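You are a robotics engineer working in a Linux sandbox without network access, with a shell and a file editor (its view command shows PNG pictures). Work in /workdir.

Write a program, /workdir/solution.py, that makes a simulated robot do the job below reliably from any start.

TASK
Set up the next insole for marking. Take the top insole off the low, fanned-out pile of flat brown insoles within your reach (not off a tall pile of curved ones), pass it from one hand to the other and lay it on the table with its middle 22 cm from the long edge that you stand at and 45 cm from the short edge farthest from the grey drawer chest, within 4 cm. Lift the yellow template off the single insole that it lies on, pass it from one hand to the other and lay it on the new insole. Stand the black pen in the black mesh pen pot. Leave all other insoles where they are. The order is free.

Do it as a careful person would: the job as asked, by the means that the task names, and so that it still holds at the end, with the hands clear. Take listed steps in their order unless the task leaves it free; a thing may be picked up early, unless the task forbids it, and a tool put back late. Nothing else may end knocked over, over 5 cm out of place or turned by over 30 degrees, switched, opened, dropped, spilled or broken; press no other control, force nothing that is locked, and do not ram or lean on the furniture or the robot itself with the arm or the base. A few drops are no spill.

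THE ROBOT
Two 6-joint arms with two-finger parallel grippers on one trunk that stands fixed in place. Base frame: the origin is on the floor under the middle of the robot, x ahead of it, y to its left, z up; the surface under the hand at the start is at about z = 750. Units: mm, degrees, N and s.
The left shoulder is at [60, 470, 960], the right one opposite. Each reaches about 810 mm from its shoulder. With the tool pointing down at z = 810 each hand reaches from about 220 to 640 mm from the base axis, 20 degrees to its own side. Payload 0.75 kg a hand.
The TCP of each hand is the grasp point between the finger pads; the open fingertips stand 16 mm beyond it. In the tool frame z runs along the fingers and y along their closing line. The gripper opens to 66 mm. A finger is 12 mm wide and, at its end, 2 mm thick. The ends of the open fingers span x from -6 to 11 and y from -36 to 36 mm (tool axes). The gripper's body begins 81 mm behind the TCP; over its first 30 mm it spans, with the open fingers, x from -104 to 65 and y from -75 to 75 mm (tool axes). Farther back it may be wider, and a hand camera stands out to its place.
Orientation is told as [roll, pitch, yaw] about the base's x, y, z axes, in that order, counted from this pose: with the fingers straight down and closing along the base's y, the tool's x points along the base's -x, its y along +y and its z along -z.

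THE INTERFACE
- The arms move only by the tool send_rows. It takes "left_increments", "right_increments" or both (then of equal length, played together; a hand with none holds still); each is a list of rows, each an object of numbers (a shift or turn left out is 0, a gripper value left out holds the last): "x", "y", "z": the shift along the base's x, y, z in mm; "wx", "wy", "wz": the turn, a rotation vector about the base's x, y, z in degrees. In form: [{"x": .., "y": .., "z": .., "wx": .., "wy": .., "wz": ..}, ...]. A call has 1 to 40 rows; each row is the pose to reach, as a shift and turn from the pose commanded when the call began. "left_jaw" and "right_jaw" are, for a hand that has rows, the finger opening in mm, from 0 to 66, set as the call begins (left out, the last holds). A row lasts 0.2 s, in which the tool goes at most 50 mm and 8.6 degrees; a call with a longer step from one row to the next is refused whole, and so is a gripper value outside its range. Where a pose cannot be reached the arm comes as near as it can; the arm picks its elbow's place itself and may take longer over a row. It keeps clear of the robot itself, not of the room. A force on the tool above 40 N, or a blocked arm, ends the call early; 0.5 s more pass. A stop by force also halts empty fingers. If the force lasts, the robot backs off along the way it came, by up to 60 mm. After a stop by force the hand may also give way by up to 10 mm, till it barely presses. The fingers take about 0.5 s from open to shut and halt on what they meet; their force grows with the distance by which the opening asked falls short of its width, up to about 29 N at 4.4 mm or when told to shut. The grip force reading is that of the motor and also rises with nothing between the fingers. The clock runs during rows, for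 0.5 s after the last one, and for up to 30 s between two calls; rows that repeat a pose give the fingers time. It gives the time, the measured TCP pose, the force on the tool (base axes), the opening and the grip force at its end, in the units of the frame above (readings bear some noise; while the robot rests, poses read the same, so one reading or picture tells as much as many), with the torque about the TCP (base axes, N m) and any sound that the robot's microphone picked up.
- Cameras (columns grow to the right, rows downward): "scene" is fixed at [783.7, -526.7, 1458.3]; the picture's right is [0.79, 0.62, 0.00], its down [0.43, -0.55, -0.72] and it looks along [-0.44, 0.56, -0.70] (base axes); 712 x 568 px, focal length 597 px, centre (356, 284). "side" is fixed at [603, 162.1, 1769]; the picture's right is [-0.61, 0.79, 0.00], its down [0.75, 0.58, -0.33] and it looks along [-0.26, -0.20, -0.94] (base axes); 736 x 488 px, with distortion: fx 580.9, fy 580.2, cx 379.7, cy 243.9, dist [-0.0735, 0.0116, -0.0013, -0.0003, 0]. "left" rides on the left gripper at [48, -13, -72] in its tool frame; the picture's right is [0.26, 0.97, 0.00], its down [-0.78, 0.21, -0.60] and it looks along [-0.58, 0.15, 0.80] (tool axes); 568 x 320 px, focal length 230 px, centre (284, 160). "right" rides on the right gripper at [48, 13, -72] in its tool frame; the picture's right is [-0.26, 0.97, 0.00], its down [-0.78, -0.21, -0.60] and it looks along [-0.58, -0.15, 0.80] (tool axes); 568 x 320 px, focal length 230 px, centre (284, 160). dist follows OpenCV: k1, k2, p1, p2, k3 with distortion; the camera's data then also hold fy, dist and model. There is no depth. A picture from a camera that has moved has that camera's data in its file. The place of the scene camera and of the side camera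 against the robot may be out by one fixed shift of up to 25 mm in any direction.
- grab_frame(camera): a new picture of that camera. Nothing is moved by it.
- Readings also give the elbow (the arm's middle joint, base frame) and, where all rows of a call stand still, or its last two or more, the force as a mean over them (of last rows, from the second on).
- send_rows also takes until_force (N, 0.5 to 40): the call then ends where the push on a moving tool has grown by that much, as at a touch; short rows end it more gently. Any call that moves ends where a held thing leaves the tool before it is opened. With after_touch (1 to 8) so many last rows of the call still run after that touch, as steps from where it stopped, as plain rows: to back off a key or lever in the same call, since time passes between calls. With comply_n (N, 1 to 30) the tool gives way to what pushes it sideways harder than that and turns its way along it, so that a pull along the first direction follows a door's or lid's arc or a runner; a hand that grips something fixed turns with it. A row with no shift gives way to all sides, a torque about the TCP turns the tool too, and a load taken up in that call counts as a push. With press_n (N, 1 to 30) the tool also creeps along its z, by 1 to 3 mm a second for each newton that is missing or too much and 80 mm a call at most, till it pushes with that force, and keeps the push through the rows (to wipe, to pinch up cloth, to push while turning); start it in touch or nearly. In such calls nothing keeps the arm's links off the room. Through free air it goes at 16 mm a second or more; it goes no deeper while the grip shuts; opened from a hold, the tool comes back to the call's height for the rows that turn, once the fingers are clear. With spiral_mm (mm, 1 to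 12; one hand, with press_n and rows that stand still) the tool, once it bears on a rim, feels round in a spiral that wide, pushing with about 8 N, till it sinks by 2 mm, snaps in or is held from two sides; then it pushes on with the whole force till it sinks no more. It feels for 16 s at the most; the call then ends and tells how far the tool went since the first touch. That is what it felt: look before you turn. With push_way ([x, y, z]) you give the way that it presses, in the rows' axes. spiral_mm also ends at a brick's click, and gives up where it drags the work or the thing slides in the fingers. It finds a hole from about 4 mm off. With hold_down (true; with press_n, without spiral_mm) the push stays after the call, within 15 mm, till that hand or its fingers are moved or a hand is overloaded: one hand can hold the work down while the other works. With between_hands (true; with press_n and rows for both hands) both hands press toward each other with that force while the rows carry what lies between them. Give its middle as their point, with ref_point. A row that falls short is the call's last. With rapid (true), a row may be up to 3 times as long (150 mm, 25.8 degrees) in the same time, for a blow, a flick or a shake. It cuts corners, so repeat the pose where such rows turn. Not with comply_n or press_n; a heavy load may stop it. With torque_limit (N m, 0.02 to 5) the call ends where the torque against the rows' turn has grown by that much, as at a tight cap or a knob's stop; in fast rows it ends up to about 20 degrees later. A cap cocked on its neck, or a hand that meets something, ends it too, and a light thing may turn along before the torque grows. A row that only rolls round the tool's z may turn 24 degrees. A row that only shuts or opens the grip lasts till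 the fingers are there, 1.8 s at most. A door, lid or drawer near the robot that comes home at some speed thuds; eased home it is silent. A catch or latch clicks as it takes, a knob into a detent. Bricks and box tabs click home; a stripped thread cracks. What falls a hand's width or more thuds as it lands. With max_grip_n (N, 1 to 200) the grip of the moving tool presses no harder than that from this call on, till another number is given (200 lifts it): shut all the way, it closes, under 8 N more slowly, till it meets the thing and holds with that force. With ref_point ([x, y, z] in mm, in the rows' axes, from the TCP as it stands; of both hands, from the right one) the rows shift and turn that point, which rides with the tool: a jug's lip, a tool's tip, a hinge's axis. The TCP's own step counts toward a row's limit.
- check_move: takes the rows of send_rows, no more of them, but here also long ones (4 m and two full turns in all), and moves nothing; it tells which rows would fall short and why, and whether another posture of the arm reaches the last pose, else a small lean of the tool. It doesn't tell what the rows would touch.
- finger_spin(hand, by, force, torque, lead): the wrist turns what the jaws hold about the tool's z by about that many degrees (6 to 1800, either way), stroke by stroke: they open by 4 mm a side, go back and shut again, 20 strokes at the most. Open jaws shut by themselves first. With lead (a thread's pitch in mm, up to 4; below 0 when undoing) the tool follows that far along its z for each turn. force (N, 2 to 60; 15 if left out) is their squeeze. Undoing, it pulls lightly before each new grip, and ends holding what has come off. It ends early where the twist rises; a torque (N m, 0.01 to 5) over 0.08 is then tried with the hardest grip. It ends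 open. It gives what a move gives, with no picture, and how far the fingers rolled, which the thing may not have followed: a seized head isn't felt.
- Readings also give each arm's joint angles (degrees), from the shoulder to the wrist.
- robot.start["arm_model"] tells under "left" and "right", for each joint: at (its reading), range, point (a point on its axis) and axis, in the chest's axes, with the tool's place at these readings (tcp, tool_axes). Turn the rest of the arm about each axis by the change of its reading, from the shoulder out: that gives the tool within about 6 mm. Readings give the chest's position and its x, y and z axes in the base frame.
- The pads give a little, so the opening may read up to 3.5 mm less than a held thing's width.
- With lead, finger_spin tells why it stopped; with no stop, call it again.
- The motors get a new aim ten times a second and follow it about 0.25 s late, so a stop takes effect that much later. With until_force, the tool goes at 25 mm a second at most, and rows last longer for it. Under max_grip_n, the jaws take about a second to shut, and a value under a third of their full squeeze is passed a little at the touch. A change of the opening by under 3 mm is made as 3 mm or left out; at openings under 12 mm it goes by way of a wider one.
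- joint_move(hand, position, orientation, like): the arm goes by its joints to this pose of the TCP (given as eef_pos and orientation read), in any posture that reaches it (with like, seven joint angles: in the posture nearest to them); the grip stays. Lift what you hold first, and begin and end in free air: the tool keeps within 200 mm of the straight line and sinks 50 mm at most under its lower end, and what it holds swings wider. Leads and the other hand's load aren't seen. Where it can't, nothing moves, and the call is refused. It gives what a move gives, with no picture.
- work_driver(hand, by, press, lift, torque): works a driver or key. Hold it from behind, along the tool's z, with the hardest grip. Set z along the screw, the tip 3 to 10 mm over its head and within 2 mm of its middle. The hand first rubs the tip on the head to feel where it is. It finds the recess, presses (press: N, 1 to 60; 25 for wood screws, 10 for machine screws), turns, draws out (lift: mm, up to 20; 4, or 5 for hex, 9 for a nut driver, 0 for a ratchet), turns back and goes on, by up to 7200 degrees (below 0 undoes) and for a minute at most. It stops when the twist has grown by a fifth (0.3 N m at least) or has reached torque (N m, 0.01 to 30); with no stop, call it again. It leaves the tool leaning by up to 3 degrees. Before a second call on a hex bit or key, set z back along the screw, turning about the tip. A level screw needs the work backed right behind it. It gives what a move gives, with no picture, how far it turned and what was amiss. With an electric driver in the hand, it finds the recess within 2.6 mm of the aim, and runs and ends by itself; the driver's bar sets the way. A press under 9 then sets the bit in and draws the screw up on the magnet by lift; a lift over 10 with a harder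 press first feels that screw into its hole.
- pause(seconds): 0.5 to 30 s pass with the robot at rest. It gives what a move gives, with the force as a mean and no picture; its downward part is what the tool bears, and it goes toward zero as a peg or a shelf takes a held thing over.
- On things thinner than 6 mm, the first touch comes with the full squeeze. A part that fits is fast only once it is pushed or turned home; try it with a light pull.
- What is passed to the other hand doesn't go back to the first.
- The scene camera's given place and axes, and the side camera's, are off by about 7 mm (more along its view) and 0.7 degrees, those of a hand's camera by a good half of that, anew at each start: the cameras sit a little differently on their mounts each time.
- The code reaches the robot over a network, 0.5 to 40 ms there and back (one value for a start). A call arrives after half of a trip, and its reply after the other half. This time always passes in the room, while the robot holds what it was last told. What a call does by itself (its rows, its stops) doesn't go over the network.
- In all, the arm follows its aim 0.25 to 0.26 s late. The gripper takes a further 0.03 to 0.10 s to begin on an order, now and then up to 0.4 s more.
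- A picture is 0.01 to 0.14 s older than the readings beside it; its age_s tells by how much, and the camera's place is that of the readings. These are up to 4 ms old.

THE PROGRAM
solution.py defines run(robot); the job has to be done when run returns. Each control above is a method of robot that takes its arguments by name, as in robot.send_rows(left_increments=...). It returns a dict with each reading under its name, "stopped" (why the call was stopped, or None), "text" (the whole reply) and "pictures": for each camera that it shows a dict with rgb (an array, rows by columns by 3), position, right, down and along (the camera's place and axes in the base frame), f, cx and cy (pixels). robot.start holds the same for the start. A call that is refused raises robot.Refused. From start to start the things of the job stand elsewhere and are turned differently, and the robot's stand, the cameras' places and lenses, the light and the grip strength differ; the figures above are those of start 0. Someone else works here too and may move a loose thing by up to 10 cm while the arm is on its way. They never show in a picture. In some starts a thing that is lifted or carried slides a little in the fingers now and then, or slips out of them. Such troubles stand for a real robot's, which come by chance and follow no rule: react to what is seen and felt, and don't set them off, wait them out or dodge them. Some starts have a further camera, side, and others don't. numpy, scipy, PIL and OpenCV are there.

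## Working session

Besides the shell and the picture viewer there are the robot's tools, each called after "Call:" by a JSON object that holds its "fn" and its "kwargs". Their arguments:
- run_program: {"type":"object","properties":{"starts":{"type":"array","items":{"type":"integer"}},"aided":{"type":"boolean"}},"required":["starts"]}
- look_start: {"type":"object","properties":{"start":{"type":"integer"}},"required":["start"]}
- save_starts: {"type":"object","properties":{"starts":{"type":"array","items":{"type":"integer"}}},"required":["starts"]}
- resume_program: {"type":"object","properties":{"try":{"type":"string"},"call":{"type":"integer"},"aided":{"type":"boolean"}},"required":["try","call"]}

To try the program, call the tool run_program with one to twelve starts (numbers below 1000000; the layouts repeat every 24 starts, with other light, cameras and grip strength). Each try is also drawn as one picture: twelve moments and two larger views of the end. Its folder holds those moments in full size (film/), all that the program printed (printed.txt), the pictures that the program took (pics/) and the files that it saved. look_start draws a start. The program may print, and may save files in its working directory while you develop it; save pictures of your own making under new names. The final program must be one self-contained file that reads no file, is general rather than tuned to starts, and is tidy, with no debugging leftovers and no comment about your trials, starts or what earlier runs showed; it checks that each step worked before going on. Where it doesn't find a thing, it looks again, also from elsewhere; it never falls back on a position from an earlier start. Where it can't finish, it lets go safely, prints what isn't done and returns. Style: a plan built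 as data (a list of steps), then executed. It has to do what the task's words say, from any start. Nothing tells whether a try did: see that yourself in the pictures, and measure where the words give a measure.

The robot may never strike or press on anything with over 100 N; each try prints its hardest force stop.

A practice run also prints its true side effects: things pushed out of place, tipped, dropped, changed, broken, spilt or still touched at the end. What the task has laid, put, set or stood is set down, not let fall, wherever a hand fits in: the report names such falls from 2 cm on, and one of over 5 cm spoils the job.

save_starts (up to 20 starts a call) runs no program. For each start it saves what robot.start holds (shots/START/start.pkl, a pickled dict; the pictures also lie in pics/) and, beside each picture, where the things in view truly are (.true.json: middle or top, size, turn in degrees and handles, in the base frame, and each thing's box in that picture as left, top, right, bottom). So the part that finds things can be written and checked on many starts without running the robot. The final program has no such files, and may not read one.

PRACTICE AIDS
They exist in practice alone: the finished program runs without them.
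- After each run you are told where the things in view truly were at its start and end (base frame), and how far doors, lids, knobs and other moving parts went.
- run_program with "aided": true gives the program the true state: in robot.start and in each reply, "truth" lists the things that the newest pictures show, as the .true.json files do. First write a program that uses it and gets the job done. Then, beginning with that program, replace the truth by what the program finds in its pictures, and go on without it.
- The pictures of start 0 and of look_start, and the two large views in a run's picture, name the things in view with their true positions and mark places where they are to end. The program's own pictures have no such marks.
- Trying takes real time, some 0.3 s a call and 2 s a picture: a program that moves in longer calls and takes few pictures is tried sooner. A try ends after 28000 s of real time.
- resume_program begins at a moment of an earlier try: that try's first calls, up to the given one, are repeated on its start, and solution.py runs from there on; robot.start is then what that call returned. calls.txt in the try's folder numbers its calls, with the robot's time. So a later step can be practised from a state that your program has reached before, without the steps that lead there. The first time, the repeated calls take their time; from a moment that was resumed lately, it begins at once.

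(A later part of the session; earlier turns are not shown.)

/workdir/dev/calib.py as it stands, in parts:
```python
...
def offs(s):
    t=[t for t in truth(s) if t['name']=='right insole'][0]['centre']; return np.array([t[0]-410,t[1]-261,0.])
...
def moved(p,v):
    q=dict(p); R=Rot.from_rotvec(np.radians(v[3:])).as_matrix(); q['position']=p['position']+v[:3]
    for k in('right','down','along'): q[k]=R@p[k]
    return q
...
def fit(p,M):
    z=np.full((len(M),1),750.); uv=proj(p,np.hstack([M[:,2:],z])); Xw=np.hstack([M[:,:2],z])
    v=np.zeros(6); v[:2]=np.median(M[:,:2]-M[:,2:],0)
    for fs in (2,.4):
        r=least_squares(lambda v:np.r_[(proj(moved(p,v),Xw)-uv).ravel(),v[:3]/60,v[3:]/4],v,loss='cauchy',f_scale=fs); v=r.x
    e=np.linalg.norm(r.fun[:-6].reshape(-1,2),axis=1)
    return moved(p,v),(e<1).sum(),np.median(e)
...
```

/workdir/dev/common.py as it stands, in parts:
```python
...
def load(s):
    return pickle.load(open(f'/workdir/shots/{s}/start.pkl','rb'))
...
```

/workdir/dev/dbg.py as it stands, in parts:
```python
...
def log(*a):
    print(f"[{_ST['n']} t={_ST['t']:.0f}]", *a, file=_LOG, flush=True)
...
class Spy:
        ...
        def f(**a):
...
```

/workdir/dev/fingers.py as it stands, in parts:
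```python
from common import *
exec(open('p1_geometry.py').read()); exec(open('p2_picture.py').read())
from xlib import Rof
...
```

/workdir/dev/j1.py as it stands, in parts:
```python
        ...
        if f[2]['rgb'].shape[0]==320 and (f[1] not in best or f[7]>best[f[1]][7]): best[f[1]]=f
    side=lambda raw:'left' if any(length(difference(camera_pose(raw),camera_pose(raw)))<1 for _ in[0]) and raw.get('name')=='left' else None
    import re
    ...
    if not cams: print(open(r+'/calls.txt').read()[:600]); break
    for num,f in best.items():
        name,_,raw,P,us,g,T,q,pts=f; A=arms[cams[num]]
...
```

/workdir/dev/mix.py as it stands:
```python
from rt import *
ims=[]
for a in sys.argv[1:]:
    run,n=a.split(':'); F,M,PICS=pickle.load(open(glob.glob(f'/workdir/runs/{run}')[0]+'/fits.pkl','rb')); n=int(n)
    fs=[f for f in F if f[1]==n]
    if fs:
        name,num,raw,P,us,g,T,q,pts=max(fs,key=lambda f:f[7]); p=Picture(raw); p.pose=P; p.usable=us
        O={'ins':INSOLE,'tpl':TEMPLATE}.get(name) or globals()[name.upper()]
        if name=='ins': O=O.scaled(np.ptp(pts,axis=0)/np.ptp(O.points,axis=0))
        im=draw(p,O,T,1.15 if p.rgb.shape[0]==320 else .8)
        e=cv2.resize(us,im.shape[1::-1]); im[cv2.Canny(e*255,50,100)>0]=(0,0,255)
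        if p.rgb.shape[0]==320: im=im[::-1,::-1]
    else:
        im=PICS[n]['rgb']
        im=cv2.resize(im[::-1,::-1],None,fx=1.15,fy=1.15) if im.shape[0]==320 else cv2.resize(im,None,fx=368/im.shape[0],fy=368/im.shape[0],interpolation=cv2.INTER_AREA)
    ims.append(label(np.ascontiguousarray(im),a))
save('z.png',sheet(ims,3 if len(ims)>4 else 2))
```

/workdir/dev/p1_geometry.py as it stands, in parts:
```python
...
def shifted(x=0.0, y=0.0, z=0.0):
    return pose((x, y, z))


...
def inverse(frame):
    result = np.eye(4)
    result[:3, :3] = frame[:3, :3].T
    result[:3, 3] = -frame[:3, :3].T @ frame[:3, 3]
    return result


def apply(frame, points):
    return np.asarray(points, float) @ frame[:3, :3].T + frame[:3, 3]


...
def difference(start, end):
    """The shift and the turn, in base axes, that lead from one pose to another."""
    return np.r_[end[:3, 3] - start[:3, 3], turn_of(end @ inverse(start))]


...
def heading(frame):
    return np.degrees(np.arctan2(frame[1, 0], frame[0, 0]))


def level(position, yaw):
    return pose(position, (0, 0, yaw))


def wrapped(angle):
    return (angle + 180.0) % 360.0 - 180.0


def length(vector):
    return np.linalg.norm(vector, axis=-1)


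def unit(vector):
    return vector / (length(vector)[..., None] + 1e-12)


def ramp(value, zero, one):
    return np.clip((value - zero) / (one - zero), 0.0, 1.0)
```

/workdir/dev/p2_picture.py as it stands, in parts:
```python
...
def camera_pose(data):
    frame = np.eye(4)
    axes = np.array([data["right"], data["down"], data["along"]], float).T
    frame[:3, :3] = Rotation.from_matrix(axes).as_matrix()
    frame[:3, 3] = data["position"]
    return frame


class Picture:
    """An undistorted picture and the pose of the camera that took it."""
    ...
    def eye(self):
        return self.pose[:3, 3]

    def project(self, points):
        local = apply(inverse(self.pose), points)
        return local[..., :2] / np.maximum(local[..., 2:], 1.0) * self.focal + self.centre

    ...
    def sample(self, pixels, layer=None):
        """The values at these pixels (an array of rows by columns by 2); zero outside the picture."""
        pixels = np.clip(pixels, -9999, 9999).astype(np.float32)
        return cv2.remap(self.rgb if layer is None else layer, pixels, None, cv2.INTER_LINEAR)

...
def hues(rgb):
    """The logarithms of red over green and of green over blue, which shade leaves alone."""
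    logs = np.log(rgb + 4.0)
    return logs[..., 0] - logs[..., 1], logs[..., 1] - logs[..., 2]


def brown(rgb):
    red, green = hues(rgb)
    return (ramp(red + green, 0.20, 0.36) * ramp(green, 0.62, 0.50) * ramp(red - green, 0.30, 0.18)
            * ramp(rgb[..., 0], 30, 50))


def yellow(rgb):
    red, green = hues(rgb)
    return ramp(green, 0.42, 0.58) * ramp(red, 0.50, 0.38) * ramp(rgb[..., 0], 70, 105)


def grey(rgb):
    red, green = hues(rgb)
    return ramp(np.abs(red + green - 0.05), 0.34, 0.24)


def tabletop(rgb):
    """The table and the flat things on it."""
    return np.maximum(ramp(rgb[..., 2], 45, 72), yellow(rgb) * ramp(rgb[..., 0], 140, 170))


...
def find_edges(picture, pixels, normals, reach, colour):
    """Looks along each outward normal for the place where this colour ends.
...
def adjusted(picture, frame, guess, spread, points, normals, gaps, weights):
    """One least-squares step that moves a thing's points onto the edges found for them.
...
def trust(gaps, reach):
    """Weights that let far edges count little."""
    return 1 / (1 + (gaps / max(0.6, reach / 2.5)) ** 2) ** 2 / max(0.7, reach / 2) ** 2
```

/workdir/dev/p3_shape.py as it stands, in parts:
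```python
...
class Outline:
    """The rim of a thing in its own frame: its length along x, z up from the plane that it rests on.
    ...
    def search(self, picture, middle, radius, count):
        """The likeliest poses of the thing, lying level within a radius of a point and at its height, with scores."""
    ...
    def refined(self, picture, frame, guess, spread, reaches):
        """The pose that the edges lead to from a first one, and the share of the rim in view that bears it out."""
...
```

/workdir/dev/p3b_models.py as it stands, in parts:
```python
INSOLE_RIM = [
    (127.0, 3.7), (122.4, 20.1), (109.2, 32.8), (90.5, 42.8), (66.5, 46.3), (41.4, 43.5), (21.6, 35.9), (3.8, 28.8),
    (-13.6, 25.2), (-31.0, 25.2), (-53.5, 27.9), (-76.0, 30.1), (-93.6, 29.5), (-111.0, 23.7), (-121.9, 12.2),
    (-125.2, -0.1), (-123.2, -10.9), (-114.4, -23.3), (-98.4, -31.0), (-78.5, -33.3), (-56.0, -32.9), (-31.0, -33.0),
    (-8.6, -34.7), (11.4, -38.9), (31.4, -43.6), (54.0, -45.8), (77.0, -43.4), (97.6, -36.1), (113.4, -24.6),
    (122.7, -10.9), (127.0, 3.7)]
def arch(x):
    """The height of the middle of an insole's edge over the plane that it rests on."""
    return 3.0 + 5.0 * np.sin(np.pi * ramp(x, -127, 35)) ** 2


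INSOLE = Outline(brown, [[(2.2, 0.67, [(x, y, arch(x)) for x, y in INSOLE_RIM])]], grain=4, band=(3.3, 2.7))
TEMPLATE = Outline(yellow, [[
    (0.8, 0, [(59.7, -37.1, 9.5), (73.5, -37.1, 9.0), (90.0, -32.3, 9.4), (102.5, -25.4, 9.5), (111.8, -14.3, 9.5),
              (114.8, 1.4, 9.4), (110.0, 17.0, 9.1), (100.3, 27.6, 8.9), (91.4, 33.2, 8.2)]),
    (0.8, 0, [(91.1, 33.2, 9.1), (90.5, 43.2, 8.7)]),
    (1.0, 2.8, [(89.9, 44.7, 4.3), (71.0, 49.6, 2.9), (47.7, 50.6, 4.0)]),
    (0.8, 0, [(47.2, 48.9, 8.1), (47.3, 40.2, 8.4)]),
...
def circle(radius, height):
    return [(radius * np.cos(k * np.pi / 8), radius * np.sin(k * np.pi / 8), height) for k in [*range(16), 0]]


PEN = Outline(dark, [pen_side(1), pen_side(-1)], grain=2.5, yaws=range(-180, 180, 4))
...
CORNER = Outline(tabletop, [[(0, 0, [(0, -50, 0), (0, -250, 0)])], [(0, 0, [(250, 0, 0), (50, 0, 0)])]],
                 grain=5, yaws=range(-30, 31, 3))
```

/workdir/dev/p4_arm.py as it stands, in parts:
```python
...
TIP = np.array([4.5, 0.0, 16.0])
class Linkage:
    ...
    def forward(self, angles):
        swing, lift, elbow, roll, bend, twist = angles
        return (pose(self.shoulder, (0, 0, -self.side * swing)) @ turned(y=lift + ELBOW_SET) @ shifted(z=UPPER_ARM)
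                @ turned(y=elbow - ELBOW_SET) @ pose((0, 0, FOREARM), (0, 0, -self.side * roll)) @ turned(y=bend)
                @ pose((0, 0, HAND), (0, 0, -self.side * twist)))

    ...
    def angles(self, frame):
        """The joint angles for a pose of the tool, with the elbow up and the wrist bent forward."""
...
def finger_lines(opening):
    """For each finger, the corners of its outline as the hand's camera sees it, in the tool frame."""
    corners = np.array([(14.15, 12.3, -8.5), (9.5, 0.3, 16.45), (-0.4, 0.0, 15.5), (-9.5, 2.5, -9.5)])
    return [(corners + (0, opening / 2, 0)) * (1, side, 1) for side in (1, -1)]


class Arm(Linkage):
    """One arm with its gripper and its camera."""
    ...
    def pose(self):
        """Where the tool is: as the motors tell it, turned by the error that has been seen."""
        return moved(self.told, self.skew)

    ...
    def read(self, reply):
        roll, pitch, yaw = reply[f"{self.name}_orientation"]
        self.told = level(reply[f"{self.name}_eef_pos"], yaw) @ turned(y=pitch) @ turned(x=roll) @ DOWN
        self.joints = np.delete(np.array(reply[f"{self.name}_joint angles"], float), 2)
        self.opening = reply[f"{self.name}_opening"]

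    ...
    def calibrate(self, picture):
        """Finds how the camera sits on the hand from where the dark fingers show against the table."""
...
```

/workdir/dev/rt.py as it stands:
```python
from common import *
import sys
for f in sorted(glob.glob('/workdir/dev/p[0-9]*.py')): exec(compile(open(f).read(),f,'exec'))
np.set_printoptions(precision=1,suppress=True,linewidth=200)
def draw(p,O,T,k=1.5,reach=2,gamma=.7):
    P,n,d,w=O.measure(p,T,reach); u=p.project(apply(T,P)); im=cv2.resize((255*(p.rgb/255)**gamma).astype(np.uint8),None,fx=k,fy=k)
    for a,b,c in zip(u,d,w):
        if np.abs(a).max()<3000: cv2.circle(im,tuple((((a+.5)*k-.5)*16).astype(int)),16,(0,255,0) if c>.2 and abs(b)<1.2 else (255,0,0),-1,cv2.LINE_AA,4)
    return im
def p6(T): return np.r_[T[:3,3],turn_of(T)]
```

```bash
cd /workdir/dev; python3 - <<'EOF'
s=open('j1.py').read()
a=s.index("    side=lambda"); b=s.index("    for num,f in best.items():")
s=s[:a]+"""    J={n:np.array([json.load(open(x))['position'] for x in glob.glob(r+f'/pics/*_{n}.json')]) for n in arms}
    cams={num:min(arms,key=lambda n:length(J[n]-f[2]['position']).min()) for num,f in best.items()}
"""+s[b:]
open('j1.py','w').write(s)
EOF
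python3 j1.py | awk '{k=$1 $2 $4; c[k]++; if(c[k]<=2) print}' | sed -E 's/ +/ /g' | head -110
```

```text
0 r 11 pen [ 47. 18. 93. -1. 67. -69.] [ 3.2 -2.5 2.9 -1.5 2.9 2.4]
0 r 13 pen [ 44. 18. 102. 17. 53. -81.] [ 4.4 -0.7 5.4 -1.7 2.7 2.6]
0 l 50 ins [ 37. -3. 114. -0. 69. 37.] [-0.8 -0.6 -5.4 -2.8 -0.9 0.2]
0 l 55 corner [ 39. -16. 131. -3. 67. 40.] [-5.3 4.2 2.9 -3.6 0.5 0.1]
0 l 57 ins [ 41. -1. 110. -4. 73. 41.] [-1.1 -0.3 -5.2 -2.8 -0.4 0. ]
3 r 6 pot [28. 17. 83. 0. 81. 13.] [ 3.1 2.7 -2.6 2.7 -0.3 0. ]
3 r 11 pen [ 49. 18. 94. -1. 71. -67.] [-5.5 7.7 3.5 1.6 -0.8 -1.3]
3 r 13 pen [ 42. 22. 97. 16. 62. -84.] [ 0. 5.5 4. 1.5 -0.8 -1.9]
3 r 44 pot [ 24. 29. 62. -2. 92. -139.] [-4.6 4.3 -3. 2.5 -1.8 0. ]
3 l 49 ins [ 40. 2. 108. -1. 70. 40.] [ 1.1 -4.2 -1.7 -0.1 -3.1 0.5]
3 l 54 corner [ 38. -20. 134. 2. 68. 38.] [-1.6 0.9 3.5 -1. -2.2 0.6]
3 l 56 ins [ 38. -0. 111. 0. 72. 38.] [ 0.8 -2.2 -4.8 -0.8 -3.7 0.6]
3 l 109 tpl [ 64. 8. 109. 3. 66. 56.] [ 0.3 2.7 -1. -4.5 -1.8 0.6]
3 l 111 tpl [53. 29. 96. 3. 63. 47.] [-0.3 -1.5 0.2 -4.3 -1.5 0.5]
10 r 6 pot [25. 10. 93. 0. 78. 10.] [ 3.5 0.9 -0.7 2.8 1.5 0. ]
10 r 11 pen [ 36. 17. 96. -2. 68. -79.] [-0.8 1.6 6.4 1.4 0.9 -1.9]
10 r 13 pen [ 58. 34. 77. -14. 80. 123.] [-3.3 1.2 2.8 2.3 1.4 -1.6]
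10 r 35 pot [ 48. 4. 122. -84. 56. -65.] [-1.2 -9.3 -5.6 2.3 2. 0. ]
10 l 51 ins [41. 12. 95. -1. 73. 48.] [-1.3 -0.2 -4.4 -1.4 -1.2 -1.5]
10 l 58 ins [39. 12. 95. -1. 74. 41.] [-0.3 0.1 -5.8 -1.7 -1.4 -1.4]
11 r 6 pot [18. 31. 61. 0. 89. 3.] [ 3.2 -2.5 -1.3 1.6 3.6 -0. ]
11 r 11 pen [ 29. 22. 87. -2. 69. -86.] [ 1.9 -0.5 3.1 0.2 3.2 -1.1]
11 r 13 pen [ 30. 23. 94. 4. 61. -90.] [ 1.7 -0.8 4.2 -0. 3.1 -1.2]
11 r 45 pot [ 16. 20. 77. -2. 72. -141.] [-1.6 -0.4 -3.5 1.6 2.1 0. ]
11 l 50 ins [39. 23. 77. -1. 79. 39.] [ 2.8 0.9 -5.6 2.9 -3.9 2.9]
11 l 55 corner [ 36. 9. 103. 5. 70. 32.] [-0.3 7.8 6.6 2.1 -2.1 1.9]
11 l 57 ins [40. 24. 76. 3. 81. 37.] [ 2.1 2.8 -7.4 2.8 -3.9 2.9]
11 l 115 tpl [56. 33. 69. 4. 78. 49.] [ 4.6 8.4 -5.1 -0.3 -2.9 2.7]
11 l 117 tpl [51. 56. 44. 5. 85. 43.] [ 2.5 3.6 -3.4 0.5 -2.6 3. ]
4 r 6 pot [27. 36. 55. -0. 80. 12.] [5.1 1.5 0.4 0.7 2.4 0. ]
4 r 11 pen [ 44. 42. 54. -1. 84. -72.] [ 1.1 1.4 5. -0.4 2.1 2.6]
4 r 13 pen [ 39. 40. 67. 15. 69. -80.] [ 3.5 1.9 6.9 -0.6 2. 2.5]
4 r 47 pot [ 22. 24. 73. 0. 61. -142.] [-2.4 3.8 -1.3 -0.7 1. -0. ]
4 l 52 ins [ 21. 7. 102. -0. 71. 21.] [ 4.2 2.4 -1.5 0.9 -1.9 0.4]
4 l 57 corner [ 14. -6. 121. 1. 66. 10.] [-0. 7.2 7.8 0.3 -0.7 0.2]
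4 l 59 ins [24. 10. 99. 0. 72. 23.] [ 2.4 1.6 -4.4 1. -2.8 0.4]
4 l 151 tpl [39. 23. 86. 3. 72. 32.] [ 0.6 5. -4.3 -1. -2.6 0.6]
5 r 6 pot [18. 25. 69. -0. 85. 3.] [ 3.9 1.6 -2.8 -2.7 -1.5 -0. ]
5 r 11 pen [ 33. 22. 89. 4. 71. -84.] [ 3.6 4.9 2.3 -2.9 -1.4 2.1]
5 r 13 pen [ 31. 21. 99. 21. 61. -94.] [-0.3 3.3 1.9 -3.3 -1.6 2.4]
5 r 45 pot [ 15. 31. 58. 3. 92. -148.] [-2.5 2.3 -3.7 -3.2 -1.8 0. ]
5 l 50 ins [39. 13. 94. -1. 74. 39.] [ 1.5 2.8 -4.7 0.4 -2.1 -3.6]
5 l 55 corner [ 39. -1. 115. 2. 67. 42.] [-0.1 6. 3.7 -0.1 -0.6 -3.8]
5 l 57 ins [40. 12. 94. 0. 76. 43.] [ 1.8 4.4 -5.4 -0.1 -2.2 -3.6]
8 r 6 pot [18. 23. 76. 0. 71. 3.] [ 6. -3.4 -0.8 -0. 2.9 0. ]
8 r 11 pen [ 39. 14. 100. -1. 65. -77.] [ 4.3 0.3 3.6 -1.4 2.1 -4. ]
8 r 13 pen [ 37. 14. 110. 18. 55. -94.] [ 1.4 -0. 5.7 -1.6 1.9 -3.6]
8 r 29 pot [ 33. 20. 97. -82. 49. -73.] [ 6.1 -6.3 -3.2 2.8 -0.5 0.1]
8 l 47 ins [ 44. 6. 103. -1. 71. 44.] [ 2.4 6.3 -6.5 0.9 -2.9 0.2]
8 l 52 corner [ 41. -11. 127. 3. 66. 37.] [-0.3 14.3 1.6 -0.3 -1.5 -0.2]
8 l 54 ins [ 45. 6. 104. 0. 72. 45.] [ 3.7 7.3 -7.1 0.7 -2.8 0.2]
8 l 110 tpl [64. 16. 97. 2. 68. 57.] [ 6.5 12.1 -3.6 -1.4 -1.4 0. ]
8 l 112 tpl [58. 34. 86. 5. 65. 51.] [ 4.8 7.9 -1.5 -1.4 -0.9 -0.1]
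9 r 6 pot [14. 31. 61. 0. 89. -1.] [ 3.9 -2.4 -2.1 1.4 3.2 0. ]
9 r 11 pen [ 36. 6. 111. -2. 62. -79.] [ 0.3 -3.5 2.9 0.3 2.7 -1.5]
9 r 13 pen [ 32. 10. 114. 17. 54. -96.] [ 0.6 -0.2 5.4 -0.1 2.5 -1.1]
9 r 46 pot [ 13. 21. 75. -2. 71. -141.] [-0.9 0.2 -4.2 1.1 2.6 0. ]
9 l 51 ins [50. 11. 97. -1. 73. 50.] [-0.3 2.1 -5.5 -1.2 -2.5 -1.1]
9 l 56 corner [ 52. -2. 117. 1. 67. 48.] [-2.2 4.2 3.1 -1.4 -0.8 -1.1]
9 l 58 ins [51. 13. 93. -1. 76. 52.] [ 1.3 1.7 -5.2 -1.1 -2.1 -1. ]
9 l 119 tpl [68. 26. 81. 1. 75. 62.] [ 1.4 6.9 -1.8 -3.5 -0.7 -1. ]
9 l 121 tpl [60. 43. 70. 3. 73. 55.] [ 0.7 2.6 0.3 -3.7 -0.1 -1. ]
```

```bash
cd /workdir/dev; cat > j2.py <<'EOF'
from rt import *
import calib,re
class Fake:
    def __init__(s,st): s.start=st
D=pickle.load(open('j1.pkl','rb')); EXTRA=[]
for r in sorted(glob.glob('/workdir/runs/01[67]_*')):
    s=int(r.split('start')[1]); F,M,PICS=pickle.load(open(r+'/fits.pkl','rb')); st=load(s); A=Arm(Fake(st),'right')
    L=open(r+'/log.txt').read().split('\n'); tr={}; cur={}; phase={}; ph=''
    for l in L:
        m=re.match(r'\[(\d+)',l)
        if not m: continue
        n=int(m[1])
        if '==' in l and 'find' not in l: ph=l.split('== ')[1].strip()
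        if 'truth' in l: cur={k:np.array([*map(float,v)]) for k,*v in re.findall(r'(\w+)\((-?\d+),(-?\d+),(-?\d+) y(-?\d+) t(\d+)\)',l)}
        if 'fit' in l or 'truth' in l: tr[n]=cur; phase.setdefault(n,ph)
    J=np.array([json.load(open(x))['position'] for x in glob.glob(r+f'/pics/*_right.json')])
    isr=lambda raw: length(J-raw['position']).min()<.01
    for n in sorted(PICS):
        raw=PICS[n]
        if raw['rgb'].shape[0]==320 and isr(raw) and not A.calibrated:
            p=Picture(raw); A.told=p.pose@inverse(A.told_mount); A.calibrate(p)
    top=[d for d in D if d[0]==s and d[1]=='right' and d[2]<20]
    def pred(told,d):
        a=moved(told,difference(d[4],d[5])*(0,0,0,1,1,1))
        dq=A.angles(moved(d[4],difference(d[4],d[5])*(0,0,0,1,1,1)))-A.angles(d[4])
        return a,A.forward(A.angles(told)+dq),dq
    pens=[d for d in top if d[3]=='pen']
    if not pens: continue
    ref=pens[-1]; print(s,'dq',pred(ref[4],ref)[2])
    done=set()
    for name,num,raw,P,us,g,T,q,pts in F:
        if raw['rgb'].shape[0]!=320 or not isr(raw): continue
        told=camera_pose(raw)@inverse(A.told_mount); ph=phase.get(num,'')
        if ph.startswith('hand_over') and q>.6:
            t=tr[num]['ins' if name=='ins' else 'tem']; rel=A.mount@inverse(P)@T
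            EXTRA.append((s,'right',num,name,told,rel,t))
            if ph in done: continue
            done.add(ph)
            print('   ',ph,A.angles(told).round(),*[np.r_[(X@rel)[:3,3]+(0,0,5.5)-t[:3],heading(X@rel)-t[3]] for X in (told,*pred(told,ref)[:2])])
    for n in sorted(PICS):
        raw=PICS[n]
        if phase.get(n)=='stand_pen' and raw['rgb'].shape[0]==320:
            told=camera_pose(raw)@inverse(A.told_mount); t=tr[n]['pen']
            g=[f for f in F if f[0]=='pen' and f[1]<n][-1]; gt=camera_pose(g[2])@inverse(A.told_mount)
            rel=A.mount@inverse(g[3])@g[6]; tip=inverse(rel)@shifted(*TIP); rel=rel@shifted(z=tip[2,3])@shifted(z=5)
            print('    pen',A.angles(told).round(),*[(X@rel)[:3,3]-t[:3] for X in (told,*pred(told,ref)[:2])]); break
pickle.dump(EXTRA,open('j2.pkl','wb'))
EOF
python3 j2.py | sed -E 's/ +/ /g'
```

```text
0 dq [-0.6 1.8 -3.4 -0.2 5.6 -1.4]
 hand_over insole [ 83. 32. 91. -57. 57. 101.] [-6.2 17.3 1.6 -1. ] [-12.2 21.7 -8. 1.4] [12.7 -0.2 13.3 -4.4]
 pen [ 41. 26. 87. -79. 49. -77.] [-7.4 20.2 0.2] [-10.4 18.9 -0. ] [2.9 1.5 9.7]
3 dq [-0.2 -0.9 1.9 1.4 -2.7 0.5]
 hand_over insole [ 82. 31. 89. -50. 58. 93.] [16.3 -2.7 8.2 -1.8] [18.5 -7.9 11.3 -4. ] [ 8.2 -0.8 -2.9 -1.2]
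 hand_over template [ 80. 28. 97. -58. 49. 98.] [ 8.3 -1.7 8.7 0.2] [10.7 -6.2 11.8 -2. ] [-1.3 -1.3 -2.6 0.8]
 pen [ 43. 8. 113. -79. 52. -72.] [8.1 1.6 7.1] [8.9 2.9 7.2] [-0.5 4.3 -3.1]
10 dq [-1. -0.7 0.7 2.4 -1.3 0. ]
 pen [ 48. 4. 122. -84. 56. -65.] [-3.1 7.6 4.2] [-4.4 9.6 4. ] [-7.3 1. -2.7]
11 dq [-0.7 1.4 -2.6 1.7 4. -0.1]
 hand_over insole [ 83. 32. 90. -56. 57. 101.] [-5.5 23.5 2.7 0.7] [-8.2 19.9 -5.8 -0.6] [ 7.7 4.6 2. -3.6]
 hand_over template [ 79. 25. 101. -59. 43. 95.] [-16.9 22.5 2.6 3.2] [-20.1 19.5 -4.6 1.9] [-0. 6.6 2.6 -1.2]
 pen [ 34. 18. 109. -99. 56. -54.] [-6. 22.8 1.2] [-8.6 22.7 0.9] [1.4 9.5 8.4]
4 dq [-0.3 1.8 -3.5 0.3 4.4 -1.6]
 hand_over insole [ 78. 27. 96. -53. 46. 91.] [-2.6 6.3 3.6 -0.9] [-8.4 10.7 -2.7 1.4] [13.1 -3.1 9.2 -3.3]
 pen [ 37. 31. 79. -76. 49. -82.] [-2.8 10.7 -1.9] [-4.9 10.1 -2. ] [ 4.6 -2.1 4.1]
5 dq [ 1.4 0.2 -1.2 -4.7 0.9 1.9]
 hand_over insole [ 80. 31. 87. -47. 55. 100.] [ -0.6 -20.6 -13. -3.8] [ 1.6 -17.7 -9.2 -1.3] [ 4.9 -3.8 12.7 -2.1]
 pen [ 35. 8. 111. -78. 48. -72.] [ -4.1 -8.9 -10.1] [ -3. -11.6 -10.2] [4.9 3.1 7.5]
8 dq [ 0.1 0.6 -1.3 -1.2 1.9 5.5]
 hand_over insole [ 82. 28. 96. -56. 54. 98.] [-8.6 15.2 -1.8 1.6] [-7.5 2.8 -8.9 -2.3] [ 1.8 9.1 9.3 -2.8]
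 hand_over template [ 78. 26. 101. -61. 42. 100.] [-13.2 14.8 -2. 4. ] [-11.9 3.6 -8.6 0.2] [-2.7 10.3 6.7 -0.3]
 pen [ 33. 20. 97. -82. 49. -73.] [-8.9 9.2 -3.6] [-10.9 7.5 -3.7] [-2.1 10. 3.9]
9 dq [-0.8 1. -1.6 1. 3. 0.8]
 hand_over insole [ 84. 39. 78. -52. 68. 100.] [-5.7 19.3 1. 0.7] [-8.7 15.1 -6.7 -0.9] [ 3.3 0.1 -0.5 -3.2]
 hand_over template [ 81. 28. 97. -62. 49. 103.] [-17.7 20.9 0.9 3.5] [-19.9 17.3 -5.7 2. ] [-2.8 4.7 1. -0.5]
 pen [ 31. 17. 103. -85. 51. -68.] [-9. 18.9 1.6] [-11.7 18.7 1.4] [-5.1 5.5 3.7]
```

```bash
cd /workdir/dev; cat > h1.py <<'EOF'
from rt import *
import calib
from multiprocessing import Pool
def f(s):
    st=load(s); o=calib.offs(s); out=[]
    for cam in('scene','side'):
        if cam not in st['pictures']: out+=[np.nan]*8; continue
        p=Picture(st['pictures'][cam])
        for O,T in((CORNER,level(o+(250,400,750),0)),(INSOLE,level(o+(411,261,790),0)),(PEN,level(o+(324,-92,750),117)),(TEMPLATE,level(o+(315,125,752),-5))):
            m=O.search(p,T[:3,3],60,1)
            if not m: out+=[np.nan,0]; continue
            G,q=O.refined(p,m[0][0],m[0][0],(10,10,1,.2,.2,4),(6,4,3,2,2))
            out+=[wrapped(2*(heading(G)-heading(T)))/2,q]
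    return out
R=np.array(Pool(4).map(f,range(40)))
np.set_printoptions(precision=2)
print('mean',np.nanmean(R,0)); print('std ',np.nanstd(R,0)); print('max ',np.nanmax(np.abs(R),0)); print('min ',np.nanmin(np.abs(R),0)); print(np.isnan(R).sum(0))
print(R[:8])
EOF
python3 h1.py; nproc
```

```text
mean [ 0.12  0.79  3.43  0.67  0.48  0.81  0.31  0.89 -0.09  0.79 -1.95  0.82 -0.37  0.97 -0.3   0.79]
std  [0.42 0.08 5.14 0.23 0.97 0.13 0.38 0.07 2.57 0.2  4.36 0.21 0.29 0.03 1.93 0.22]
max  [ 1.27  0.9  13.64  0.97  3.64  0.99  1.01  0.97 12.1   0.96 13.89  0.98  1.11  1.   12.19  0.99]
min  [0.03 0.53 0.05 0.27 0.02 0.53 0.01 0.73 0.   0.12 0.01 0.25 0.04 0.84 0.   0.19]
[0 0 0 0 0 0 0 0 0 0 0 0 0 0 0 0]
[[ -0.17   0.86  -2.82   0.69   0.02   0.9    0.72   0.79  -0.37   0.89  -0.31   0.95  -0.58   1.    -0.29   0.7 ]
 [  0.33   0.85  -0.64   0.84  -0.24   0.86   0.36   0.93  -0.3    0.7  -11.6    0.5   -0.42   0.93  -0.17   0.75]
 [  0.41   0.71   0.15   0.76   1.8    0.58   0.63   0.82  -0.14   0.88  -0.14   0.94  -0.37   0.99  -0.03   0.98]
 [  1.27   0.74   0.89   0.81   0.78   0.6    1.01   0.73  -0.     0.77  -2.18   0.64  -0.26   0.84   0.38   0.96]
 [  0.06   0.78   9.87   0.49   0.47   0.77   0.73   0.9   -0.33   0.91  -0.56   0.94  -0.73   0.92  -0.53   0.97]
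 [ -0.17   0.74  -0.59   0.84   2.39   0.56  -0.09   0.78   0.21   0.87   0.19   0.92  -0.13   0.99   0.14   0.98]
 [  0.44   0.81   0.13   0.96   0.26   0.8    0.64   0.89  -0.54   0.63   0.4    0.86  -0.18   0.99   0.01   0.39]
 [  0.73   0.86  -1.     0.87  -0.06   0.91   0.66   0.89  -0.25   0.89  -0.19   0.97  -0.59   0.95  -0.2    0.81]]
2
```

```bash
cd /workdir/dev; grep -n "pic 15[0-3]\|TROUBLE" ../runs/017_start4/log.txt | head -20 | cut -c1-160; python3 mix.py 017_start4:151 017_start10:51 017_start11:32 017_start11:45
```

```text
263:[137 t=205] TROUBLE the template is not to be seen
292:[151 t=224]   fit tpl pic 151 [495.5 160.8 745.9  -0.1  -0.3 176.7] d [  7.5 -12.3  -6.1   0.2  -0.1   2.7] q=0.08
293:[151 t=224]   fit tpl pic 151 [415.5 175.7 755.4   2.9  -0.6  -5.4] d [-3.7 -0.6  3.4  2.9 -0.7  0.6] q=0.81
294:[151 t=224]   fit tpl pic 151 [414.9 175.5 757.    2.1  -0.1  -5.6] d [  7.8  -0.8 -15.    2.   -0.2   0.4] q=0.82
295:[151 t=224]   fit tpl pic 151 [382.  182.9 773.7  -0.2   0.5 172.3] d [-1.1  2.6  1.7 -0.3 -0.1 -1.7] q=0.18
296:[151 t=224]   fit tpl pic 151 [486.8 172.6 753.1  -0.   -0.   -5.4] d [-1.2 -0.5  1.1 -0.  -0.   0.6] q=0.07
297:[151 t=224]   fit tpl pic 151 [419.9 175.2 755.    0.6  -0.5 174.4] d [ 0.7 -1.1  3.   0.4  0.4  0.4] q=0.13
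299:[153 t=227]   fit tpl pic 153 [413.8 175.9 754.9   1.7  -0.2  -5.4] d [-1.1  0.4 -2.1 -0.3 -0.   0.2] q=0.66
300:[153 t=227]   fit tpl pic 153 [413.6 175.6 754.   -0.5   0.7  -5.4] d [-0.5 -3.   2.  -0.4  0.7  0.6] q=0.66
301:[153 t=227]   fit tpl pic 153 [413.7 175.6 755.5   0.3  -0.4  -5.5] d [  3.7   1.  -16.5   0.3  -0.4   0.5] q=0.65
302:[153 t=227]   fit tpl pic 153 [291.2 193.1 762.1   3.3   1.5 172. ] d [ 1.1  2.5 -9.9 -0.9  2.2 -1.9] q=0.37
303:[153 t=227]   fit tpl pic 153 [414.7 175.  756.1  -0.2  -3.2 173.7] d [-0.2 -0.5 -0.9  0.1  0.  -0.7] q=0.07
304:[153 t=227]   fit tpl pic 153 [415.5 179.7 748.4  -0.7   0.4 175.9] d [ 1.5  1.  -3.6 -0.3 -0.5  1.9] q=0.07
354:[167 t=250] TROUBLE the template is not to be seen
445:[197 t=296] TROUBLE the template is not to be seen
```

View /workdir/view/z.png

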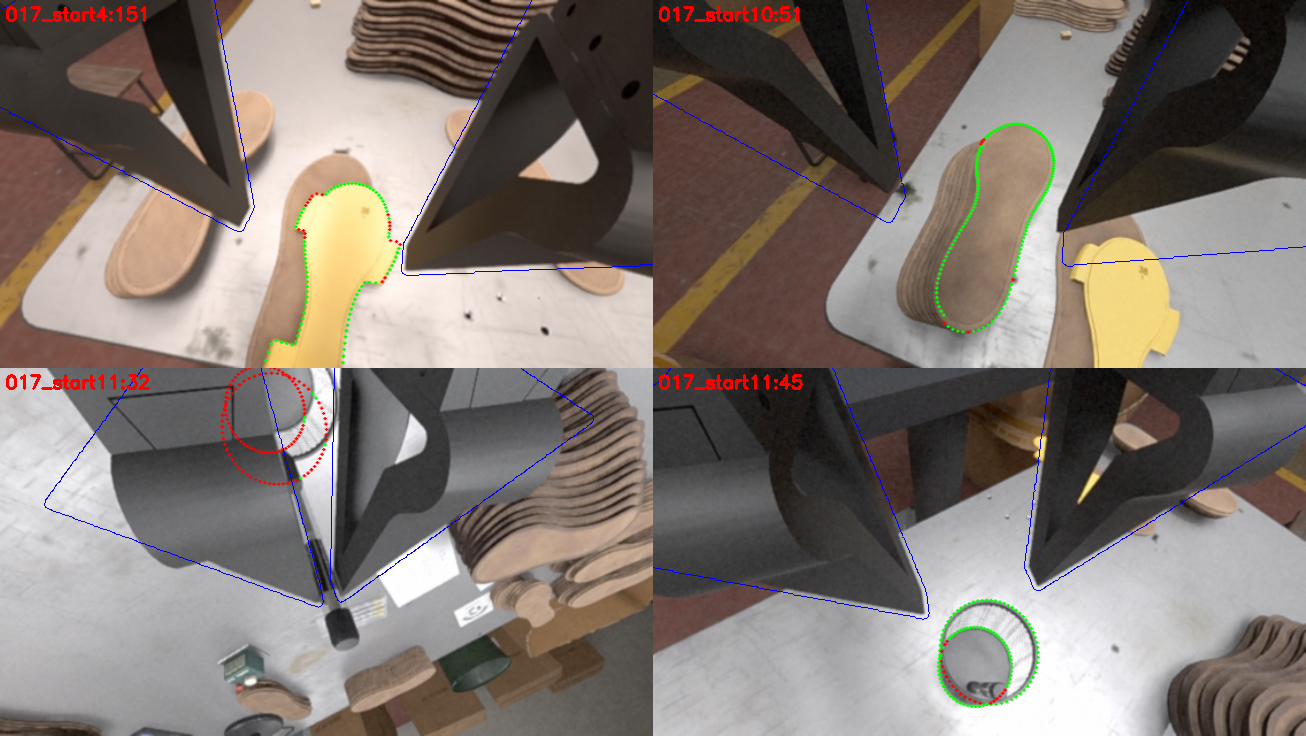

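```bash
cd /workdir/dev; python3 - <<'EOF'
s=open('p2_picture.py').read()
a=s.index("def brown(rgb):"); b=s.index("def grey(rgb):")
s=s[:a]+'''def yellow(rgb):
    red, green = hues(rgb)
    plain = ramp(green, 0.42, 0.58) * ramp(red, 0.50, 0.38) * ramp(rgb[..., 0], 70, 105)
    glaring = ramp(rgb[..., 0], 215, 240) * ramp(green - red, 0.12, 0.22) * ramp(green, 0.16, 0.26)
    return np.maximum(plain, glaring)


def brown(rgb):
    red, green = hues(rgb)
    return (ramp(red + green, 0.20, 0.36) * ramp(green, 0.62, 0.50) * ramp(red - green, 0.30, 0.18)
            * ramp(rgb[..., 0], 30, 50) * ramp(np.minimum(green - red, (rgb[..., 0] - 200) / 180), 0.22, 0.12))


'''+s[b:]
open('p2_picture.py','w').write(s)
EOF
cat > h2.py <<'EOF'
from rt import *
import calib
MIR=Outline(brown, [[(2.2, 0.67, [(x, -y, arch(x)) for x, y in INSOLE_RIM[::-1]])]], grain=4, band=(3.3, 2.7))
def best(O,p,c):
    m=[x for h in(c[2],c[2]+15) for x in O.search(p,np.r_[c[:2],h],50,2)]; g=[level(c,0)]+[f for f,_ in sorted(m,key=lambda m:-m[1])[:2]]
    return max((O.fit(p,x,15,4) for x in g),key=lambda m:m[1])
for r in sorted(glob.glob('/workdir/runs/01[67]_*')):
    s=int(r.split('start')[1]); F,M,PICS=pickle.load(open(r+'/fits.pkl','rb')); o=calib.offs(s); B={}
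    for f in F:
        if f[2]['rgb'].shape[0]==320 and (f[1] not in B or f[7]>B[f[1]][7]): B[f[1]]=f
    out=f'{s}:'; nt=0; ni=0
    for num,(name,_,raw,P,us,g,T,q,pts) in B.items():
        p=Picture(raw); p.pose=P; p.usable=us
        if name=='pot' and q>.55:
            pts=np.array([(x*k,y*k,z) for k,z in((1,3),(1,95),(1.2,140)) for x,y,_ in circle(36,0)])
            m=np.zeros(us.shape,np.uint8); cv2.fillConvexPoly(m,cv2.convexHull(p.project(apply(T,pts)).round().astype(np.int32)),1)
            l=cv2.dilate(p.rgb.mean(-1),np.ones((4,4))); b=np.median(p.sample(p.project(apply(T,circle(22,3)))[None]).mean(-1))
            out+=f' pot{num}:{l[(m*us)>0].min()/b:.2f}'
        if name=='tpl' and nt<2 and P[2,3]>950:
            nt+=1; out+=f' tpl{num}:{q:.2f}>{TEMPLATE.fit(p,T,5,2)[1]:.2f}'
            if nt==1: out+=' pile2:'+'/'.join('%.2f'%best(O,p,o+(411,264,784))[1] for O in(INSOLE,MIR))+' single:'+'/'.join('%.2f'%best(O,p,o+(351,147,750))[1] for O in(INSOLE,MIR))
        if name=='ins' and ni<1 and q>.7: ni+=1; out+=' top:'+'/'.join('%.2f'%best(O,p,T[:3,3])[1] for O in(INSOLE,MIR))
    print(out)
EOF
python3 h2.py
```

```text
0: pot6:0.20 pot29:0.11 pot45:0.14 top:0.96/0.56
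3: pot6:0.68 pot30:0.06 pot44:0.33 top:0.97/0.60 tpl109:0.96>0.96 pile2:0.91/0.91 single:0.52/0.59 tpl153:0.93>0.93
10: pot6:0.58 pot31:0.09 pot35:0.53 pot46:0.38 top:0.96/0.56
11: pot6:0.64 pot29:0.03 pot45:0.39 top:0.98/0.63 tpl115:0.94>0.94 pile2:0.78/0.85 single:0.54/0.59 tpl165:0.96>0.96
4: pot6:0.65 pot30:0.10 pot35:0.23 pot47:0.31 top:0.90/0.62 tpl115:0.59>0.96 pile2:0.81/0.94 single:0.43/0.57 tpl117:0.63>0.96
5: pot6:0.55 pot28:0.08 pot45:0.26 top:0.98/0.63
8: pot6:0.54 pot26:0.14 pot29:0.35 pot42:0.29 top:0.97/0.62 tpl110:0.96>0.96 pile2:0.84/0.99 single:0.49/0.59 tpl127:0.97>0.97
9: pot6:0.60 pot30:0.11 pot46:0.35 top:0.95/0.60 tpl119:0.96>0.96 pile2:0.93/0.84 single:0.53/0.58
```

```bash
cd /workdir/dev; cat > h3.py <<'EOF'
from rt import *
for r in sorted(glob.glob('/workdir/runs/01[67]_*')):
    s=int(r.split('start')[1]); F,M,PICS=pickle.load(open(r+'/fits.pkl','rb')); B={}
    for f in F:
        if f[0]=='pot' and f[2]['rgb'].shape[0]==320 and (f[1] not in B or f[7]>B[f[1]][7]): B[f[1]]=f
    out=f'{s}:'
    for num,(name,_,raw,P,us,g,T,q,pts) in B.items():
        p=Picture(raw); p.pose=P; p.usable=us
        if num<10 or num>40:
            pts=np.array([(x*k,y*k,z) for k,z in((1,3),(1,95),(1.3,130)) for x,y,_ in circle(36,0)])
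            m=np.zeros(us.shape,np.uint8); cv2.fillConvexPoly(m,cv2.convexHull(p.project(apply(T,pts)).round().astype(np.int32)),1)
            b=np.median(p.sample(p.project(apply(T,circle(22,3)))[None]).mean(-1))
            out+=f' pot{num}:'+'/'.join('%.2f'%(cv2.medianBlur(p.rgb.mean(-1).astype(np.uint8),k)[(m*cv2.erode(us,np.ones((9,9))))>0].min()/b) for k in(7,9,11,13))
    print(out)
EOF
python3 h3.py; python3 mix.py 016_start0:6 016_start0:45 017_start10:46 017_start9:46
```

```text
0: pot6:0.18/0.20/0.23/0.27 pot45:0.15/0.15/0.16/0.17
3: pot6:0.63/0.64/0.65/0.65 pot44:0.31/0.33/0.34/0.36
10: pot6:0.55/0.56/0.57/0.58 pot46:0.37/0.38/0.39/0.39
11: pot6:0.61/0.64/0.65/0.67 pot45:0.34/0.39/0.47/0.54
4: pot6:0.62/0.63/0.63/0.65 pot47:0.29/0.30/0.31/0.32
5: pot6:0.54/0.57/0.58/0.63 pot45:0.24/0.26/0.27/0.30
8: pot6:0.52/0.55/0.59/0.62 pot42:0.29/0.32/0.35/0.38
9: pot6:0.51/0.58/0.62/0.66 pot46:0.33/0.40/0.47/0.51
```

View /workdir/view/z.png

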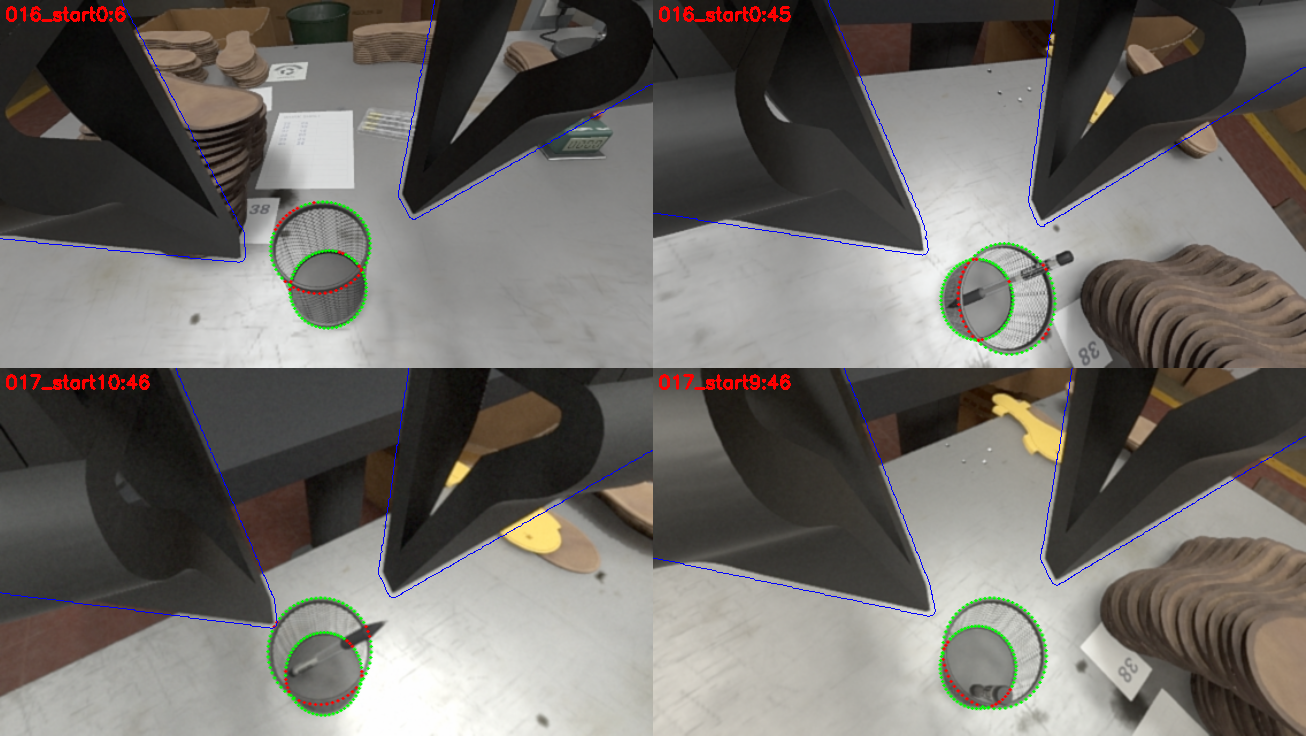

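```bash
cd /workdir/dev; cat > h4.py <<'EOF'
from rt import *
import re,time
from multiprocessing import Pool
def finger(rgb):
    return ramp(rgb.max(-1), 150, 110) * ramp(rgb[..., 0] - rgb[..., 2] - 0.12*rgb[...,0], 22, 10)
def finger2(L):
    return lambda rgb: ramp(rgb.max(-1) + 2*np.maximum(rgb[..., 0] - rgb[..., 2] - 0.12*rgb[...,0],0), .62*L, .42*L)
def cal(picture,told,opening,mode):
    points, tangents = [], []
    for side, corners in zip((-1, 1), finger_lines(opening)):
        for start, end in zip(corners, corners[1:]):
            points += [start + (end - start) * share for share in np.linspace(0.1, 0.9, 10)]
            tangents += [side * unit(end - start)] * 10
    points=np.array(points); res=[]
    col={0:lambda rgb: ramp(rgb.max(-1), 75, 45),1:finger,2:finger2(np.percentile(picture.rgb,90))}[mode]
    for x,y in ((0,0),(6,6),(6,-6),(-6,6),(-6,-6)):
        frame=told@shifted(x,y)
        for reach in (20, 14, 8, 4, 3, 2, 2):
            pixels = picture.project(apply(frame, points))
            along = unit(picture.project(apply(frame, points + tangents)) - pixels)
            normals = np.c_[along[:, 1], -along[:, 0]]
            gaps, clarity = find_edges(picture, pixels, normals, reach, col)
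            frame = adjusted(picture, frame, told, (4, 4, 4, 0.25, 0.25, 0.25), points, normals, gaps, clarity * trust(gaps, 2 * reach))
        ok=((clarity > 0.3) & (np.abs(gaps) < 1)).reshape(6,10).mean(1)
        res.append((ok.mean(),ok.min(),frame))
    return max(res,key=lambda r:r[0])
def f(s):
    st=load(s); out=[]
    class Fake: start=st
    for n in('left','right'):
        A=Arm(Fake,n); p=Picture(st['pictures'][n])
        out.append([(a,b,*difference(np.eye(4),inverse(A.told)@F)[:3]) for a,b,F in(cal(p,A.told,65.9,m) for m in(0,1,2))])
    return out
if __name__=='__main__':
    R=np.array(Pool(2).map(f,range(40))); np.set_printoptions(precision=2)
    for a in(0,1):
        print(np.percentile(R[:,a,:,0],(5,25,50),0).T, np.percentile(R[:,a,:,1],(5,25,50),0).T)
    print(np.std(R[:,:,2,2:],(0,1)),np.abs(R[:,:,2,2:]).max((0,1)),np.mean(R[:,:,2,2:],0))
    d=length(R[:,:,1,2:]-R[:,:,2,2:]); print(np.sort(d.ravel())[-8:]); d=length(R[:,:,0,2:]-R[:,:,2,2:]); print(np.sort(d.ravel())[-8:])
    for s in range(40):
        for a in(0,1):
            if R[s,a,2,0]<.7: print(s,a,R[s,a].ravel())
EOF
time python3 h4.py
```

```text
[[0.73 0.92 0.95]
 [0.73 0.9  0.96]
 [0.72 0.92 0.97]] [[0.1  0.6  0.8 ]
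 [0.1  0.6  0.8 ]
 [0.1  0.67 0.85]]
[[0.97 0.98 1.  ]
 [0.71 0.92 0.97]
 [0.95 0.97 1.  ]] [[0.8  0.9  1.  ]
 [0.   0.67 0.85]
 [0.7  0.8  1.  ]]
[3.32 2.52 3.4 ] [9.45 6.23 8.31] [[-1.64 -0.3   0.36]
 [-0.02 -0.33 -0.53]]
[0.14 0.15 0.16 0.17 0.22 0.37 1.47 3.47]
[0.05 0.05 0.06 0.07 0.16 0.26 0.37 0.37]
4 0 [ 0.77  0.3  -0.47  0.17  7.85  0.58  0.   -0.61  0.1   7.7   0.63  0.   -0.67  0.15  7.55]
real	0m6.774s
user	0m12.212s
sys	0m0.233s
```

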